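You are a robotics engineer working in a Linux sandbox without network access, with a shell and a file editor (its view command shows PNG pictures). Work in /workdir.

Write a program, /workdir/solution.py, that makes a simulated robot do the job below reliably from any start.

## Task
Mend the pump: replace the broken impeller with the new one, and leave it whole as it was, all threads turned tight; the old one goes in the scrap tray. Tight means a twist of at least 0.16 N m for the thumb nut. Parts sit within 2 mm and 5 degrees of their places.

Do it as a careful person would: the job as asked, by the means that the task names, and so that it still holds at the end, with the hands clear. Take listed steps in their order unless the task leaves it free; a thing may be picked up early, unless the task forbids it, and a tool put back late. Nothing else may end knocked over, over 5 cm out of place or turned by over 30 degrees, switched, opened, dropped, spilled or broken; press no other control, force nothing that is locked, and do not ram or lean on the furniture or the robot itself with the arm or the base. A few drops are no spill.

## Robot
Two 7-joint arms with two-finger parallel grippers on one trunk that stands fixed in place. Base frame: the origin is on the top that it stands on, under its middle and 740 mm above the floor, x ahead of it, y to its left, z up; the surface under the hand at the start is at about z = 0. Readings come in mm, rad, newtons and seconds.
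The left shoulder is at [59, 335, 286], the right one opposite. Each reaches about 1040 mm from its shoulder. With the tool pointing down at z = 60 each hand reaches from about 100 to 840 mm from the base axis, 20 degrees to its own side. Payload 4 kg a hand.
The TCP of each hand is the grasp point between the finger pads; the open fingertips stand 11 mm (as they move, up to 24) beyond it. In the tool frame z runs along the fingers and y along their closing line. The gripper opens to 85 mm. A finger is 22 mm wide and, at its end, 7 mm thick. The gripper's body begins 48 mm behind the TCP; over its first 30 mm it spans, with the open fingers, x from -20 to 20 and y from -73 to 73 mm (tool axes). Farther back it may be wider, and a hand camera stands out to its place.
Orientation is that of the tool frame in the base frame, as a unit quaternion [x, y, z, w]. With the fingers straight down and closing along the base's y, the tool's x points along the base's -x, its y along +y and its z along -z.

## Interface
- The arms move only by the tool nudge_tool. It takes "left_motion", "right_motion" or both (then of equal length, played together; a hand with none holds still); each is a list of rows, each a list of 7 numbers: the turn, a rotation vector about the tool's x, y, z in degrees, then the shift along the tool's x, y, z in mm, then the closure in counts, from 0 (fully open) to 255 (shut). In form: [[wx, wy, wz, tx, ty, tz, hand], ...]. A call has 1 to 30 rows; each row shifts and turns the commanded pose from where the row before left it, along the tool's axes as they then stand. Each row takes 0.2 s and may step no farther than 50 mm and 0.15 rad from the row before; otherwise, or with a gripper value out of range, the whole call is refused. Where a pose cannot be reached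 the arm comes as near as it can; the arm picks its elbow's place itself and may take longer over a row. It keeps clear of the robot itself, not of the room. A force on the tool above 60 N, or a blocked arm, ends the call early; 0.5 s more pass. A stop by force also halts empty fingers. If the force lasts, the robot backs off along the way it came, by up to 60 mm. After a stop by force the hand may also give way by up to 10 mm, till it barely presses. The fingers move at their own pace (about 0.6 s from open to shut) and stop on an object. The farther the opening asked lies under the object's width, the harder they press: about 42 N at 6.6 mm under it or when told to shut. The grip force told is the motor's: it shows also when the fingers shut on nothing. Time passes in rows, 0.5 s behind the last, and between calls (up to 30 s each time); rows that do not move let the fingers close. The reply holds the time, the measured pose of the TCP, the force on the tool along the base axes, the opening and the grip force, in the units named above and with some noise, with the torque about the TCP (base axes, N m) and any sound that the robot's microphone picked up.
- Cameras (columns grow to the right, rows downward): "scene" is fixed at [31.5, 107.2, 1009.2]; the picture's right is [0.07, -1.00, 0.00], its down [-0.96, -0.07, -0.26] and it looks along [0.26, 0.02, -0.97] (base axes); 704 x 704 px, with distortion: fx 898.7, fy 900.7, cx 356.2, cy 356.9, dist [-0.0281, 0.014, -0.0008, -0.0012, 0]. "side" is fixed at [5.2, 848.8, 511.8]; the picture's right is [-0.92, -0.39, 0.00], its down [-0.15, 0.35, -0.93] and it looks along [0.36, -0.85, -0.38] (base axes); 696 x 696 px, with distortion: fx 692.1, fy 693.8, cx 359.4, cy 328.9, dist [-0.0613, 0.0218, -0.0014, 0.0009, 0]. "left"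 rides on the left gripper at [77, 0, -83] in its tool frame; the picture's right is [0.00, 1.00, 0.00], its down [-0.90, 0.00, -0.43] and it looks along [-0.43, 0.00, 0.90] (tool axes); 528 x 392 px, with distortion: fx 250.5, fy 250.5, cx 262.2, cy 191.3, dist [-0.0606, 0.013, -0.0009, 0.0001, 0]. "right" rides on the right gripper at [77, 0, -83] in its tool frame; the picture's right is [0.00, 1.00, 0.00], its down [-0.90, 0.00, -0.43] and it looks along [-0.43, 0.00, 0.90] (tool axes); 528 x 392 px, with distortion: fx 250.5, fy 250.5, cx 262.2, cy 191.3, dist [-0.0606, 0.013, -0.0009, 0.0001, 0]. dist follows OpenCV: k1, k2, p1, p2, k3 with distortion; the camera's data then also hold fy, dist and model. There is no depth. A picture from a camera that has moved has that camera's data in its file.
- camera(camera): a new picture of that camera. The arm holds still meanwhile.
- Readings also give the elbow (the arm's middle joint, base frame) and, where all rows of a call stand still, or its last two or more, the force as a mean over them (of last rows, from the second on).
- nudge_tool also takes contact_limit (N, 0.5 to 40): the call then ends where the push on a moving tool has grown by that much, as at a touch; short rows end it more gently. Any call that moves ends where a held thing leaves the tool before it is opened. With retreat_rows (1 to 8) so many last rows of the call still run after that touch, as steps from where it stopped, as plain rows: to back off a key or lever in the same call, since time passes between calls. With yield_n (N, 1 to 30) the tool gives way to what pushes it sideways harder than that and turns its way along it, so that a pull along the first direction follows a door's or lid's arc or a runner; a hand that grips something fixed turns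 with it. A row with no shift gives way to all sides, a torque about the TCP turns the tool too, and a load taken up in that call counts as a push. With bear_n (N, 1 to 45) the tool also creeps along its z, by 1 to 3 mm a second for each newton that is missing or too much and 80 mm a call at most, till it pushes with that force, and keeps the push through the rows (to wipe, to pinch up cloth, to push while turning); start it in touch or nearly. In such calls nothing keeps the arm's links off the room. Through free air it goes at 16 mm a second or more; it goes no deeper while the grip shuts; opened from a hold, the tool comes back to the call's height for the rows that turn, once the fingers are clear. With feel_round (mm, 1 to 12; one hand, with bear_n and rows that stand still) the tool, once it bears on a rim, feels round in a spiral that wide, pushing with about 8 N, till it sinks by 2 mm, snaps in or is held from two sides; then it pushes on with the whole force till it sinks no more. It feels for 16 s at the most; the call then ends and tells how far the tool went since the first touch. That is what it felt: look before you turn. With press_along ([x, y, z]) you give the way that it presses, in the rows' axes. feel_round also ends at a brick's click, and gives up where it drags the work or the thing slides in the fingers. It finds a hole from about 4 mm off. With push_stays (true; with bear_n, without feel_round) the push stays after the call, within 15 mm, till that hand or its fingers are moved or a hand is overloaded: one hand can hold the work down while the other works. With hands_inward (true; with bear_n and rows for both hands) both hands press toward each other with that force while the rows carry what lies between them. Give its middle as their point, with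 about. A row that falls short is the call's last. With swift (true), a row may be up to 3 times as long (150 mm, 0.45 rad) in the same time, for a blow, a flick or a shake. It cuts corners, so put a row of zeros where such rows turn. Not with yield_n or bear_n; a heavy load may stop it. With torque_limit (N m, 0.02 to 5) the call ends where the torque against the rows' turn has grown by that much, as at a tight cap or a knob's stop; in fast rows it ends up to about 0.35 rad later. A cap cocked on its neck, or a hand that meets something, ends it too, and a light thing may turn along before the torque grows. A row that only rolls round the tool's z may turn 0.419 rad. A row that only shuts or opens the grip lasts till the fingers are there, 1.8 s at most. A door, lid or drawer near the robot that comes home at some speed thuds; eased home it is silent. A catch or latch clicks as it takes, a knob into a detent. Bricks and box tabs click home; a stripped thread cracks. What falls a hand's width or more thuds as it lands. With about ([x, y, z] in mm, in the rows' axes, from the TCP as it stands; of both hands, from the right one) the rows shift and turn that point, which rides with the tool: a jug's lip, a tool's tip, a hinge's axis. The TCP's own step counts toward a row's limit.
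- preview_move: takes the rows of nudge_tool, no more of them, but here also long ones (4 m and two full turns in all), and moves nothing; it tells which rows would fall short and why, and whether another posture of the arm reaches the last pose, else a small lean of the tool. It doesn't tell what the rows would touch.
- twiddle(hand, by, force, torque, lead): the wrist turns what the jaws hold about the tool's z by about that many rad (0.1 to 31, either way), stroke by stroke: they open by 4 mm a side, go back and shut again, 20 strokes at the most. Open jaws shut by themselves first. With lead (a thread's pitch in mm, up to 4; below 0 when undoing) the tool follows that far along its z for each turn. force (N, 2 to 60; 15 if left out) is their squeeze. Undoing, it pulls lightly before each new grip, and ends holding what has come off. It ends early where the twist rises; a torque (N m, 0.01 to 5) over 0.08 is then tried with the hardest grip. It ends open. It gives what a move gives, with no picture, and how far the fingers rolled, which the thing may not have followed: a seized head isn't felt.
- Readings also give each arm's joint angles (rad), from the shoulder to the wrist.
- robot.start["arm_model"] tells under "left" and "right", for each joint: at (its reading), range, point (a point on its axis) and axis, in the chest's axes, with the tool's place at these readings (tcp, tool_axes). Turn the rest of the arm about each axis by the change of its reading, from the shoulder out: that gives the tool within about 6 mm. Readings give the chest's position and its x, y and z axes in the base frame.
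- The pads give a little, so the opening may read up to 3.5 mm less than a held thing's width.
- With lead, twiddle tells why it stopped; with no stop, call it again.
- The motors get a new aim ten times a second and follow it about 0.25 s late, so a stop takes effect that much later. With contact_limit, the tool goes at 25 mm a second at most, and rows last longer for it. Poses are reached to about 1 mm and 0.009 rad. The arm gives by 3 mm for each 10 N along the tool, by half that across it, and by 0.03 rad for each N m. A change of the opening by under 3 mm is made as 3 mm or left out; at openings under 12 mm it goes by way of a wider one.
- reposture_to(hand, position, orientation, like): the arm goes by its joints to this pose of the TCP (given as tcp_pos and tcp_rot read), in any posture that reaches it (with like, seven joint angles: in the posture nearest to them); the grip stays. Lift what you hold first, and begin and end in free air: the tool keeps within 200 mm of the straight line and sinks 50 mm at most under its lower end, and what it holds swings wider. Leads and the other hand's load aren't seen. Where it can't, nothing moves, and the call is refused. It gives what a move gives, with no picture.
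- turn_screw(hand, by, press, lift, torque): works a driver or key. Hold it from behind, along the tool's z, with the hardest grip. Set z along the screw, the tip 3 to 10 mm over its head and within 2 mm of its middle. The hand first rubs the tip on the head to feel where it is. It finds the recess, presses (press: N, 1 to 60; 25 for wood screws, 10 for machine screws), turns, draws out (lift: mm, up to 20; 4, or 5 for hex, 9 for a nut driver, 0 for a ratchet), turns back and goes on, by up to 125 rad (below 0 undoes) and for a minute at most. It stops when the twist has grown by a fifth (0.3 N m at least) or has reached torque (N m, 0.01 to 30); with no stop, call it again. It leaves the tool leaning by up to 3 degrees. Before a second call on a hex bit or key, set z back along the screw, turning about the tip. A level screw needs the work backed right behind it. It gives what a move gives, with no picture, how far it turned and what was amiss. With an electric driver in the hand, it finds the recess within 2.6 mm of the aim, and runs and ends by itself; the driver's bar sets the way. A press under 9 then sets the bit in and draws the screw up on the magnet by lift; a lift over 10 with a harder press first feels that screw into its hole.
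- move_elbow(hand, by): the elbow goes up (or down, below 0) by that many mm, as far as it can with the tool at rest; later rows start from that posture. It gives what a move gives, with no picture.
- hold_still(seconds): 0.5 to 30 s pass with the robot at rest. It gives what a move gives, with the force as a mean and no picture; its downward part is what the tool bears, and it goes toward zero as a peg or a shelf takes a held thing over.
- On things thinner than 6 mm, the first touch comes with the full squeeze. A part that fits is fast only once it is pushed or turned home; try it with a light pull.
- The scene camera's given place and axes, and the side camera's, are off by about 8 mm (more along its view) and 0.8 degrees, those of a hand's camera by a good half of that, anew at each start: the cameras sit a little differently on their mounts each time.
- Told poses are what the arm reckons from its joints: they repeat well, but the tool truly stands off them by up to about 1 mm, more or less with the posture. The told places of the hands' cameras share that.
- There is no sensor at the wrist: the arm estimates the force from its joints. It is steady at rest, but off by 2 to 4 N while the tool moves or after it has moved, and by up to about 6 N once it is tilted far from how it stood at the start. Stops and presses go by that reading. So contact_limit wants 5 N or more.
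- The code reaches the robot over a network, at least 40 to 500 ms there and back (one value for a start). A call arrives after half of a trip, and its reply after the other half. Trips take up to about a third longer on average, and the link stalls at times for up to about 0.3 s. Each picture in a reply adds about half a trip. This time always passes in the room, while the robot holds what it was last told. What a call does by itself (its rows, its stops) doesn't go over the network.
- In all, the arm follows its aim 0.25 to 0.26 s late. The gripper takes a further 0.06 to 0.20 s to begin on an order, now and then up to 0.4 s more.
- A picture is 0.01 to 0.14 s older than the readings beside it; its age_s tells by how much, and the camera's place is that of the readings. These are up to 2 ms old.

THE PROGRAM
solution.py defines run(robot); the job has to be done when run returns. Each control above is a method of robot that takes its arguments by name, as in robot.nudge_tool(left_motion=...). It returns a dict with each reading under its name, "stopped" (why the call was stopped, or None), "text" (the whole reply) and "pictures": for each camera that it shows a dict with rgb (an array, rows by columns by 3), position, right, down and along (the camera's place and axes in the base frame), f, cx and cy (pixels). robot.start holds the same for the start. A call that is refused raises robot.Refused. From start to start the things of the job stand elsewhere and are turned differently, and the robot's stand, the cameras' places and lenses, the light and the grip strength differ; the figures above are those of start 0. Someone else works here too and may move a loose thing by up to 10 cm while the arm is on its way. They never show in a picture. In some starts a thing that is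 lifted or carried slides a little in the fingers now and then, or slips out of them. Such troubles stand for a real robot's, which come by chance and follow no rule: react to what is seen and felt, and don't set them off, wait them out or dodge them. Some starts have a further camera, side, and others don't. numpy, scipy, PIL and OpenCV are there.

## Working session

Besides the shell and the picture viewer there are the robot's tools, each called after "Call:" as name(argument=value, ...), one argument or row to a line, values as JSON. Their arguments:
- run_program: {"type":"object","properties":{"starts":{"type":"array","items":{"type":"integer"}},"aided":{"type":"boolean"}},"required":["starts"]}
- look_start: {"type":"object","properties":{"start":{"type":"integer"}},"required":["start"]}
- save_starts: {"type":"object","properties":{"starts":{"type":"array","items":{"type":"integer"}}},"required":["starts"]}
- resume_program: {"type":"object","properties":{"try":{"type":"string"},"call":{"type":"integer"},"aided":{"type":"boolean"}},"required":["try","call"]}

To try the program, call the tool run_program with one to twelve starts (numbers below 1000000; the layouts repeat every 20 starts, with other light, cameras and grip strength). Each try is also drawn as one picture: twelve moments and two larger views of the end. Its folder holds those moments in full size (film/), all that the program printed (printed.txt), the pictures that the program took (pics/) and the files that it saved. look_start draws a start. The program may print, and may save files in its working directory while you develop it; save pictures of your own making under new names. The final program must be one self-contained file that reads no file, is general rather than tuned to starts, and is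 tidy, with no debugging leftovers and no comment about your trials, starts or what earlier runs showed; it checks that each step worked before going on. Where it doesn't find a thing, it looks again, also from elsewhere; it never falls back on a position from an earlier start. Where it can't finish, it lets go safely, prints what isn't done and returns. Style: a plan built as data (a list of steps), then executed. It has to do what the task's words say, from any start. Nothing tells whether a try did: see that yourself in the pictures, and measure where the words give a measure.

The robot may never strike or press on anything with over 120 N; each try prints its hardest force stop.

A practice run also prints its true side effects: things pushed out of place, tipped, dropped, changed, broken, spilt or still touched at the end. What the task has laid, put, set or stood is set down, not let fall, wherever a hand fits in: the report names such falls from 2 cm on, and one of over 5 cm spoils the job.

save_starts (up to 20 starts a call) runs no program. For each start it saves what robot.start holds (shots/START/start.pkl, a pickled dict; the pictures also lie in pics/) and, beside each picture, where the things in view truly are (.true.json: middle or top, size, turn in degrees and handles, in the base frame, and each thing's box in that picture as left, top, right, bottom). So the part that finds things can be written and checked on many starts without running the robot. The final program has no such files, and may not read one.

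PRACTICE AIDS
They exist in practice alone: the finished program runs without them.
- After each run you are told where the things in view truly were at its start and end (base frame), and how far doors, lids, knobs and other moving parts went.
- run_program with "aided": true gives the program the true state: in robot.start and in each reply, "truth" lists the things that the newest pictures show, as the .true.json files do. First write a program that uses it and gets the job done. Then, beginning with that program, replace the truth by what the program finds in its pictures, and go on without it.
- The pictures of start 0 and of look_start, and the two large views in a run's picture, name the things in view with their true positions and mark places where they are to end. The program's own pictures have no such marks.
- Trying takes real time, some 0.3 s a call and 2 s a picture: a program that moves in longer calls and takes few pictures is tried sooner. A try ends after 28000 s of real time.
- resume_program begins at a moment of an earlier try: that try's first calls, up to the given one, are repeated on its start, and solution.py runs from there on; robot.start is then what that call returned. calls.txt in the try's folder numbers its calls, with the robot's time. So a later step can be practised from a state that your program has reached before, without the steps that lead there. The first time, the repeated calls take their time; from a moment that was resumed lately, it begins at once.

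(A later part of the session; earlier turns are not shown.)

View /workdir/v/b.png

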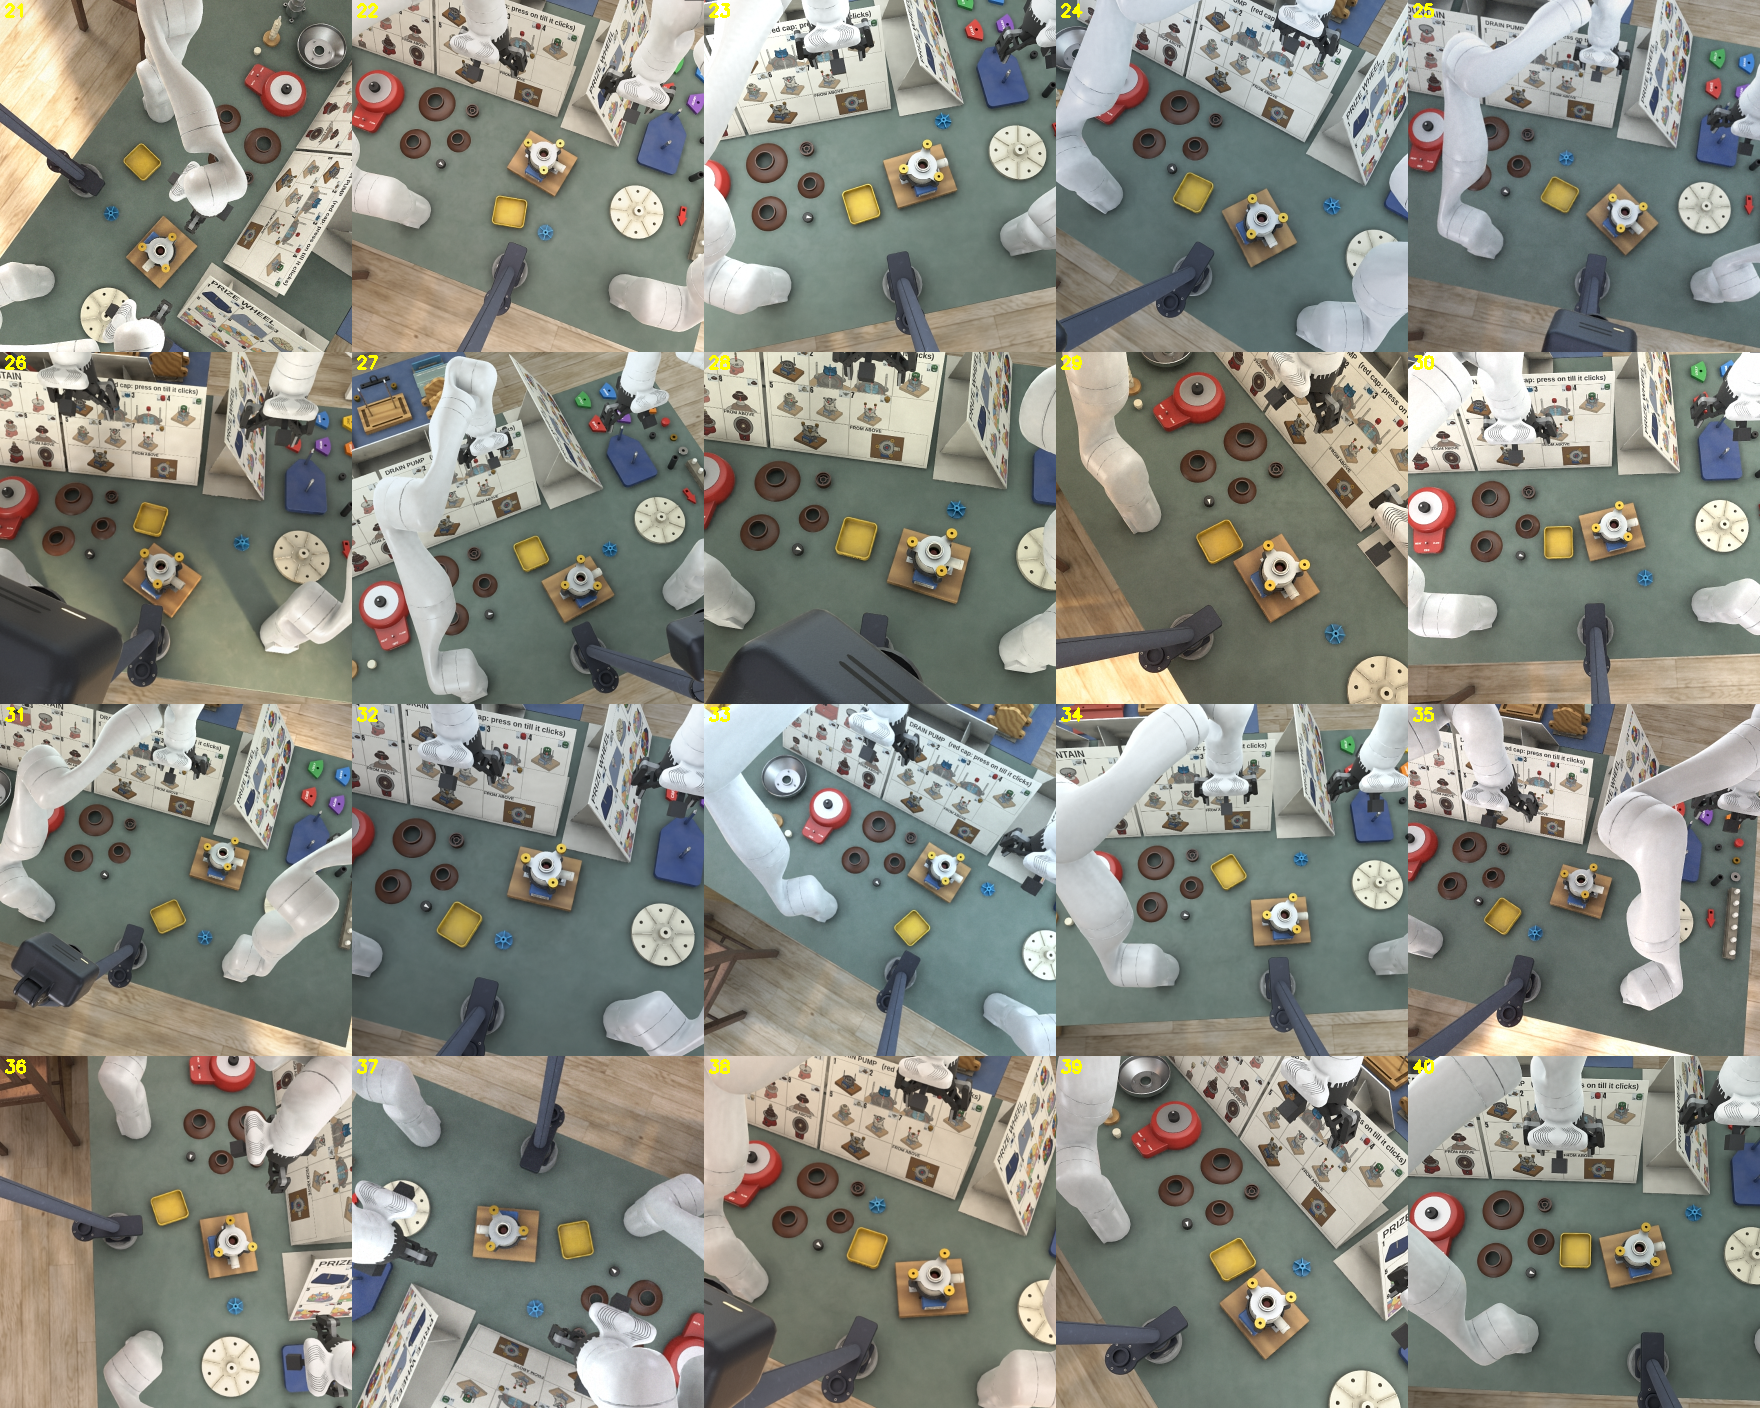

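View /workdir/v/a.png

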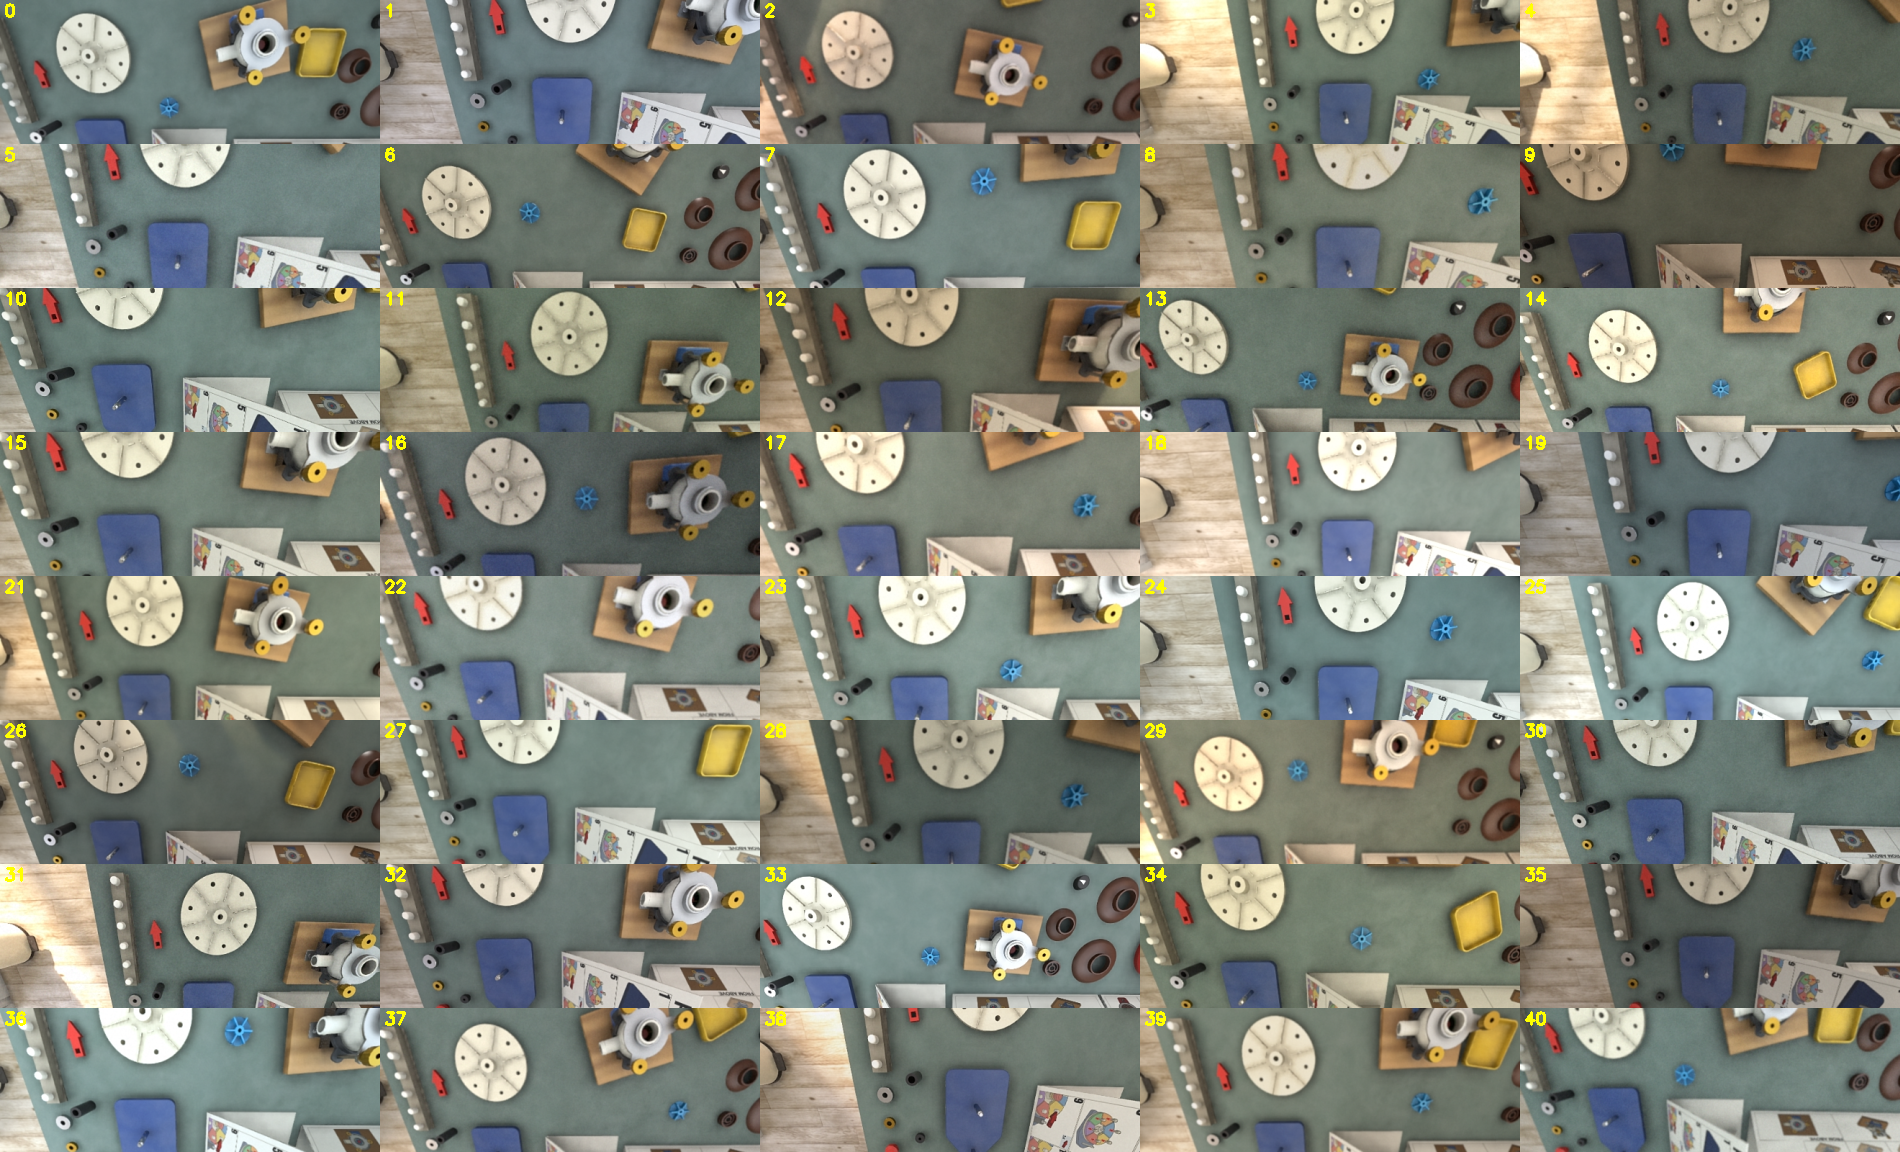

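```bash
cd /workdir; ls; cat lib0.py; cat mk.sh; cat mont.py; ls runs shots
```

```text
e1.py
e10.py
e11.py
e2.py
e3.py
e4.py
e5.py
e6.py
e7.py
e8.py
e9.py
lib0.py
mk.sh
mont.py
pics
runs
shots
solution.py
start0
v
import numpy as np, cv2, json, time
from scipy.spatial.transform import Rotation as Rot
np.set_printoptions(precision=2,suppress=True,linewidth=160)
DOWN=np.diag([-1.,1.,-1.])
def Rz(a): return Rot.from_euler('z',a,degrees=True).as_matrix()
def Ry(a): return Rot.from_euler('y',a,degrees=True).as_matrix()
def Rx(a): return Rot.from_euler('x',a,degrees=True).as_matrix()
def down(yaw=0,pitch=0): return Rz(yaw)@Ry(-pitch)@DOWN
class Arm:
    def __init__(s,robot,side):
        s.r=robot; s.side=side; s.grip=0; s.upd(robot.start)
        s.grip=0 if s.w>80 else 255 if s.ff>3 else int(round((85-s.w)*3))
    def upd(s,o):
        s.o=o; h=s.side
        s.p=np.array(o[h+'_tcp_pos'],float); s.R=Rot.from_quat(o[h+'_tcp_rot']).as_matrix()
        s.F=np.array(o[h+'_contact_force']); s.T=np.array(o[h+'_torque']); s.w=o[h+'_grip_width']; s.ff=o[h+'_finger_force']; s.q=np.array(o[h+'_joint angles'])
        return o
    def show(s,tag=''):
        e=Rot.from_matrix(s.R@DOWN.T).as_euler('ZYX',degrees=True)
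        extra=[l for l in s.o['text'].split('\n') if not l.startswith(('left','right','chest','clock','stopped'))]
        print(f"{tag:14s} t={s.o['clock']:.1f} p={s.p} ypr={e.round(1)} F={s.F} T={s.T} w={s.w} ff={s.ff} {(s.o['stopped'] or '')[:75]} {extra or ''}")
    def rows(s,way,step=40,ang=0.13,grip=None):
        p,R=s.p.copy(),s.R.copy(); rows=[]
        g=s.grip if grip is None else grip
        for p1,R1 in way:
            p1=np.array(p1,float); p0,R0=p.copy(),R.copy(); rv=Rot.from_matrix(R.T@R1).as_rotvec()
            n=max(1,int(np.ceil(max(np.linalg.norm(p1-p)/step,np.linalg.norm(rv)/ang))))
            for i in range(1,n+1):
                d=np.round(R.T@(p0+(p1-p0)*i/n-p),1); w=np.round(Rot.from_matrix(R.T@R0@Rot.from_rotvec(rv*i/n).as_matrix()).as_rotvec(degrees=True),1)
                rows.append([*w,*d,g]); p=p+R@d; R=R@Rot.from_rotvec(w,degrees=True).as_matrix()
        return [[float(v) for v in r] for r in rows]
    def play(s,rows,**k):
        for i in range(0,len(rows),30):
            o=s.upd(s.r.nudge_tool(**{s.side+'_motion':rows[i:i+30]},**k)); s.grip=rows[min(i+29,len(rows)-1)][6]
            if o['stopped']: break
        return o
    def go(s,p,R=None,step=40,grip=None,**k):
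        return s.play(s.rows([(p,s.R if R is None else R)],step,grip=grip),**k)
    def hand(s,g,n=1): return s.play([[0,0,0,0,0,0,g]]*n)
    def width(s,w,n=1): return s.hand(int(round((85-w)*3)),n)
    def cam(s,name=None): 
        o=s.r.camera(camera=name or s.side); s.truth=o.get('truth'); s.camo=o; return o['pictures'][name or s.side]
    def look_at(s,target,dist,yaw,pitch):
        R=down(yaw,pitch); al=R@np.array([-0.429,0,0.903]); c=np.array(target)-dist*al
        return c-R@np.array([77,0,-83.]),R

    def tw(s,**k): o=s.upd(s.r.twiddle(hand=s.side,**k)); s.grip=int(round((85-s.w)*3)) if s.ff<2 else 255; return o
    def still(s,t=0.5): return s.upd(s.r.hold_still(seconds=t))
def things(truth,names=None):
    if isinstance(truth,dict):
        truth=truth.get('things',truth)
    for t in truth:
        if 'centre' in t and (t['name'] in (names or ('pump motor','new impeller','coin trap','pump housing','clamp ring','lock cap','thumb nut','broken impeller'))): print('    ',t['name'],t['centre'],t['yaw'],t['tilt'],t['foot_top_z'])
def G(w): return int(round((85-w)*3))
def settle(A,p,Q,n=3,tol=0.2):
    for i in range(n):
        if np.linalg.norm(A.p-p)<tol and Rot.from_matrix(A.R.T@Q).magnitude()<0.003: break
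        A.go(p,Q)
def strokes(A,n,sign,deg=180,wopen=33,**k):
    m=int(np.ceil(deg/23.9)); a=deg/m
    for i in range(n):
        rows=[[0,0,0,0,0,0,255]]+[[0,0,sign*a,0,0,sign*a/360,255]]*m+[[0,0,0,0,0,0,255],[0,0,0,0,0,0,G(wopen)]]+[[0,0,-sign*a,0,0,0,G(wopen)]]*m
        A.play(rows,**k); A.show('stroke')
def park(A,xy,z0,zsafe,wopen,Q=None):
    A.go([*A.p[:2],zsafe],step=15); A.go([*xy,zsafe],down() if Q is None else Q); A.go([*xy,z0+6]); A.go([*xy,z0-4],step=1.5,contact_limit=5); A.show('park'); A.width(wopen); A.go([*xy,zsafe])
def tip(w): return 10.8+0.925*(np.sqrt(57.15**2-(37.6-(85-w)/2)**2)-43.04)
def views(R,c,vs=[(0,-25,150),(0,10,160),(-70,10,160)],zs=200):
    for yaw,pitch,d in vs:
        p,Q=R.look_at(c,d,yaw,pitch); R.go([*R.p[:2],max(R.p[2],zs)]); R.go([*p[:2],max(p[2],zs)],Q,grip=0); o=R.go(p,Q); R.cam()
    R.go([*R.p[:2],max(R.p[2],zs)])
def find(truth,name):
    return [t for t in truth if t['name']==name and 'centre' in t][0]

def pick(R,xy,z,w,yaw,zs=200):
    R.go([*R.p[:2],zs]); R.go([*xy,zs],down(yaw),grip=G(w+10)); R.go([*xy,z+25]); R.cam(); R.go([*xy,z],step=4,contact_limit=8); R.hand(255); R.show('grip'); R.cam(); R.go([*xy,zs],step=20)
def insert(R,xy,z,zc,yaw,tag,zs=200,limit=6):
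    R.go([*xy,zs],down(yaw)); R.go([*xy,zc+20]); R.cam(); R.go([*xy,zc+3],step=6); settle(R,np.array([*xy,zc+3]),down(yaw),2,0.35); R.show('hover'); R.cam()
    R.go([*xy,z-3],step=1.2,contact_limit=limit); R.show(tag+' %.1f'%z)
def yaw_of(R): 
    y=Rot.from_matrix(R@DOWN.T).as_euler('ZYX',degrees=True)[0]; return (y+270)%360-270
def turn(A,y):
    y0=yaw_of(A.R); n=int(np.ceil(abs(y-y0)/20))
    if n: A.play([[0,0,round(-(y-y0)/n,1),0,0,0,A.grip]]*n)
#!/bin/bash
cat lib0.py "$1" > solution.py
import sys,cv2,numpy as np
def mont(ims,cols,out,scale=1.0,labels=None):
    ims=[cv2.imread(i) if isinstance(i,str) else i for i in ims]
    ims=[cv2.resize(i,None,fx=scale,fy=scale,interpolation=cv2.INTER_AREA if scale<1 else cv2.INTER_CUBIC) for i in ims]
    h=max(i.shape[0] for i in ims); w=max(i.shape[1] for i in ims)
    rows=(len(ims)+cols-1)//cols
    M=np.zeros((rows*h,cols*w,3),np.uint8)
    for k,i in enumerate(ims):
        i=i.copy()
        if labels: cv2.putText(i,str(labels[k]),(4,16),cv2.FONT_HERSHEY_SIMPLEX,0.55,(0,255,255),2)
        M[k//cols*h:k//cols*h+i.shape[0],k%cols*w:k%cols*w+i.shape[1]]=i
    cv2.imwrite(out,M)
if __name__=='__main__':
    out=sys.argv[1]; cols=int(sys.argv[2]); sc=float(sys.argv[3]); f=sys.argv[4:]
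    mont(f,cols,out,sc,[x.split('/')[-1][:-4] for x in f])
runs:
002_start0
003_start0
004_start0
005_start0
006_start0
007_start0
008_start0
009_start20
010_start0
011_start0
012_start0
013_start0
014_start0

shots:
0
1
10
11
12
13
14
15
16
17
18
19
2
21
22
23
24
25
26
27
28
29
3
30
31
32
33
34
35
36
37
38
39
4
40
5
6
7
8
9
```

```bash
cd /workdir; for f in e*.py; do echo "#### $f"; wc -l $f; done; cat e6.py e7.py e8.py 2>/dev/null | head -220
```

```text
#### e1.py
11 e1.py
#### e10.py
13 e10.py
#### e11.py
20 e11.py
#### e2.py
11 e2.py
#### e3.py
5 e3.py
#### e4.py
13 e4.py
#### e5.py
14 e5.py
#### e6.py
20 e6.py
#### e7.py
26 e7.py
#### e8.py
14 e8.py
#### e9.py
21 e9.py
def run(robot):
    L=Arm(robot,'left'); R=Arm(robot,'right')
    c=np.array([275.7,34]); yaw=17
    z=90+tip(16)
    R.go([*c,200],down(yaw),grip=G(28)); R.go([*c,z+15]); R.go([*c,z],step=3,contact_limit=8); R.show('cap'); R.hand(255); R.show('grip'); R.cam()
    for i in range(8):
        R.play([[0,0,0,0,0,-0.5,255]]*2+[[0,0,0,0,0,0,255]]*2); R.show('pull')
    R.cam(); things(R.truth,['pump motor','lock cap'])
    R.go([*c,z+25],step=2); R.show('lift'); R.go([*c,200],step=10); R.cam()
    park(R,(330,-120),z-87,200,28,down(yaw))
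    views(R,(330,-120,10),[(0,0,150)],zs=120)
    R.go([*R.p[:2],200])
    views(R,(*c,85),[(0,-25,150),(0,10,150)])
    yaw=-43; z=74+tip(46)
    R.go([*c,200],down(yaw),grip=G(56)); R.go([*c,z+15]); R.go([*c,z],step=3,contact_limit=8); R.show('imp'); R.hand(255); R.show('grip'); R.cam()
    R.go([*c,z+25],step=2); R.show('lift'); R.go([*c,200],step=10); R.cam()
    park(R,(285,196),z-71+4,200,54,down(0)); R.cam()
    views(R,(*c,85),[(0,-25,145),(0,10,145),(-60,10,145),(60,10,145)])
    things(R.truth)
    views(R,(408,-134,10),[(0,-25,135),(0,5,135)],zs=150)
def run(robot):
    L=Arm(robot,'left'); R=Arm(robot,'right')
    cp,cR=R.p.copy(),down()
    def play(rows,tag,**k):
        nonlocal cp,cR
        for r in rows:
            cp=cp+cR@np.array(r[3:6]); cR=cR@Rot.from_rotvec(r[:3],degrees=True).as_matrix()
        R.play(rows,**k)
        print(f"{tag:8s} t={R.o['clock']:.1f} cmd={cp} err={R.p-cp} rot={Rot.from_matrix(R.R@cR.T).as_rotvec(degrees=True)} q={R.q}")
    def go(p,Q,tag='go',step=40,**k):
        sp,sR=R.p,R.R; R.p,R.R=cp.copy(),cR.copy(); rows=R.rows([(p,Q)],step); R.p,R.R=sp,sR
        play(rows,tag,**k)
    go([200,-130,200],down()); go([300,-100,200],down(40)); go([250,-130,150],down(-60))
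    for i in range(3): go(cp+[0.25,0,0],cR,'x+')
    for i in range(3): go(cp-[0.25,0,0],cR,'x-')
    for i in range(3): go(cp+[0,0.25,0],cR,'y+')
    for i in range(3): go(cp-[0,0.25,0],cR,'y-')
    for i in range(3): go(cp-[0,0,4],cR,'z-',step=1)
    a=22.5
    for i in range(3):
        play([[0,0,0,0,0,0,200]]+[[0,0,-a,0,0,-a/360,200]]*8+[[0,0,0,0,0,0,G(33)]]+[[0,0,a,0,0,0,G(33)]]*8,'stroke')
    for i in range(4): play([[0,0,-a,0,0,0,G(33)]]*2,'roll')
    go([200,-130,200],down()); 
    for p,y in (([120,-130,36],0),([120,-130,36],60),([120,-130,36],-60),([120,-130,36],120),([120,0,147],0),([120,0,147],90),([120,0,147],-90),([285,250,36],0),([130,130,36],0),([130,130,36],-90),([130,130,36],90),([150,-200,36],0),([116,-210,24],0),([116,-210,24],-60),([116,-210,24],60),([116,-210,24],180)):
        t=robot.preview_move(right_motion=R.rows([([*p[:2],200],down(y)),(p,down(y))],step=400,ang=4)); print(p,y,t['text'][:300], [k for k in t if k not in('text','stopped')])
    go([200,-130,200],down(110)); R.cam(); go([150,-130,300],down(120,15)); R.cam(); go([150,-130,400],down(120,35)); R.cam()
def run(robot):
    L=Arm(robot,'left'); R=Arm(robot,'right')
    R.upd(robot.reposture_to(hand='right',position=[300,-130,250],orientation=list(Rot.from_matrix(down(-25)).as_quat()),like=[0.6,0.2,-0.2,2.0,0,0.9,1.6])); R.show('repost'); print(R.q)
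    c=np.array([276,34.1])
    z=8+tip(46); pick(R,(408,-134),z,46,-25); insert(R,c,z+71,z+96,-43,'imp'); R.cam(); things(R.truth,['new impeller','pump motor'])
    R.width(53); R.go([*c,200]); R.cam(); things(R.truth,['new impeller','pump motor'])
    z=3+tip(16); pick(R,(330,-120),z,16,-43); insert(R,c,z+87,z+96,-43,'cap')
    for i in range(6):
        R.play([[0,0,0,0,0,0.5,255]]*2+[[0,0,0,0,0,0,255]]*2); R.show('push')
        if 'click' in R.o['text']: break
    R.width(26); R.go([*c,200]); R.cam(); things(R.truth,['lock cap','pump motor'])
    z=26+tip(58); pick(R,(400.4,160.2),z,58,-43); insert(R,c,z+66,z+87,-43,'trap'); R.width(68); R.go([*c,200]); R.cam(); things(R.truth,['coin trap','pump motor'])
    z=47+tip(33); pick(R,(399.6,49.5),z,33,-43,230); insert(R,c,z+66,z+105,-43,'housing',230); R.width(44); R.go([*c,200]); R.cam(); things(R.truth,['pump housing','pump motor'])
    z=5.5+tip(41); pick(R,(170.5,169.9),z,41,-43); insert(R,c,z+109,z+127,-43,'ring'); R.width(52); R.go([*c,200]); R.cam(); things(R.truth,['clamp ring','pump motor'])
```

View /workdir/start0/pics/000_scene.png

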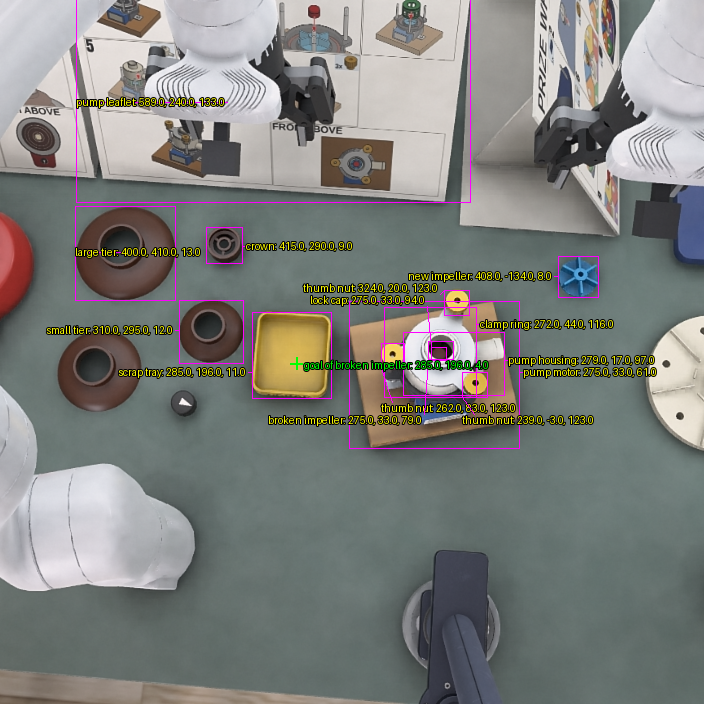

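```bash
cd /workdir; for r in 003 006 007 008 010 014; do echo $r; ls runs/${r}_start0/pics/*.png | xargs -n1 basename | tr '\n' ' '; echo; done; python mont.py v/m003.png 3 1 $(ls runs/003_start0/pics/*right.png | head -9); cat shots/0/pics/*scene.true.json | head -c 5000
```

```text
003
000_left.png 000_right.png 000_scene.png 000_side.png 002_left.png 004_left.png 007_left.png 009_left.png 012_left.png 017_right.png 020_right.png 024_right.png 028_right.png 031_right.png 037_right.png 
006
056_right.png 084_right.png 113_right.png 126_right.png 129_right.png 132_right.png 
007
140_right.png 143_right.png 155_right.png 159_right.png 166_right.png 170_right.png 174_right.png 180_right.png 183_right.png 196_right.png 200_right.png 206_right.png 210_right.png 214_right.png 221_right.png 224_right.png 236_right.png 240_right.png 247_right.png 251_right.png 255_right.png 
008
262_right.png 272_right.png 275_right.png 285_right.png 291_right.png 295_right.png 302_right.png 305_right.png 312_right.png 316_right.png 320_right.png 324_right.png 328_right.png 334_right.png 338_right.png 
010
346_right.png 349_right.png 353_right.png 357_right.png 359_right.png 362_right.png 366_right.png 369_right.png 373_right.png 377_right.png 388_right.png 392_right.png 395_right.png 399_right.png 403_right.png 407_right.png 411_right.png 415_right.png 419_right.png 423_right.png 428_right.png 432_right.png 435_right.png 439_right.png 443_right.png 447_right.png 
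014
346_right.png 349_right.png 372_right.png 380_right.png 383_right.png 406_right.png 414_right.png 417_right.png 440_right.png 448_right.png 451_right.png 474_right.png 482_right.png 485_right.png 507_right.png 516_right.png 519_right.png 541_right.png 
{"time_s": 0.0, "things": [{"name": "pump motor", "centre": [275.0, 33.0, 61.0], "size": [170.0, 140.0, 121.0], "yaw": -75.0, "tilt": 0, "foot_top_z": [0.0, 121.0], "box": [349, 301, 519, 448]}, {"name": "new impeller", "centre": [408.0, -134.0, 8.0], "size": [46.0, 46.0, 16.0], "yaw": -175.0, "tilt": 0, "foot_top_z": [0.0, 16.0], "box": [558, 256, 598, 297]}, {"name": "coin trap", "centre": [275.0, 33.0, 86.0], "size": [58.0, 58.0, 39.0], "yaw": -75.0, "tilt": 0, "foot_top_z": [66.0, 105.0]}, {"name": "pump housing", "centre": [279.0, 17.0, 97.0], "size": [108.0, 75.0, 61.0], "yaw": -75.0, "tilt": 0, "foot_top_z": [66.0, 127.0], "box": [403, 332, 504, 395]}, {"name": "clamp ring", "centre": [272.0, 44.0, 116.0], "size": [97.0, 108.0, 15.0], "yaw": -75.0, "tilt": 0, "foot_top_z": [109.0, 124.0], "box": [384, 307, 476, 397]}, {"name": "lock cap", "centre": [275.0, 33.0, 94.0], "size": [16.0, 16.0, 13.0], "yaw": -75.0, "tilt": 0, "foot_top_z": [87.0, 100.0], "box": [431, 347, 446, 360]}, {"name": "thumb nut", "centre": [324.0, 20.0, 123.0], "size": [24.0, 24.0, 21.0], "yaw": -75.0, "tilt": 0, "foot_top_z": [113.0, 134.0], "box": [444, 290, 469, 315]}, {"name": "thumb nut", "centre": [262.0, 83.0, 123.0], "size": [24.0, 24.0, 21.0], "yaw": -75.0, "tilt": 0, "foot_top_z": [113.0, 134.0], "box": [381, 343, 404, 368]}, {"name": "thumb nut", "centre": [239.0, -3.0, 123.0], "size": [24.0, 24.0, 21.0], "yaw": -75.0, "tilt": 0, "foot_top_z": [113.0, 134.0], "box": [462, 372, 487, 397]}, {"name": "broken impeller", "centre": [275.0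, 33.0, 79.0], "size": [46.0, 46.0, 16.0], "yaw": -75.0, "tilt": 0, "foot_top_z": [71.0, 87.0], "box": [428, 341, 453, 359]}, {"name": "scrap tray", "top": [285.0, 196.0, 4.0], "size": [75.0, 85.0], "yaw": -89.0}, {"name": "pump leaflet", "centre": [589.0, 240.0, 133.0], "size": [420.0, 193.0, 265.0], "yaw": -90.0, "tilt": 0, "foot_top_z": [0.0, 265.0], "box": [76, -2, 470, 202]}, {"name": "crown", "centre": [415.0, 290.0, 9.0], "size": [41.0, 41.0, 18.0], "yaw": -90.0, "tilt": 0, "foot_top_z": [0.0, 18.0], "box": [206, 227, 242, 263]}, {"name": "small tier", "centre": [310.0, 295.0, 12.0], "size": [76.0, 76.0, 24.0], "yaw": -90.0, "tilt": 0, "foot_top_z": [0.0, 24.0], "box": [179, 300, 243, 363]}, {"name": "scrap tray", "centre": [285.0, 196.0, 11.0], "size": [85.0, 95.0, 22.0], "yaw": -89.0, "tilt": 0, "foot_top_z": [0.0, 22.0], "box": [252, 312, 331, 398]}, {"name": "large tier", "centre": [400.0, 410.0, 13.0], "size": [120.0, 120.0, 26.0], "yaw": -90.0, "tilt": 0, "foot_top_z": [0.0, 26.0], "box": [75, 206, 175, 300]}]}
```

```bash
cd /workdir; python mont.py v/m003.png 3 1 runs/003_start0/pics/0{02,04,07,09,12}_left.png runs/003_start0/pics/0{17,20,24,28,31,37}_right.png runs/006_start0/pics/126_right.png;  python mont.py v/m010.png 3 1 runs/010_start0/pics/{346,349,353,357,359,362,366,369,373,377,388,392}_right.png; python mont.py v/m010b.png 3 1 runs/010_start0/pics/{395,399,403,407,411,415,419,423,428,432,435,439}_right.png
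```

```text
(no output)
```

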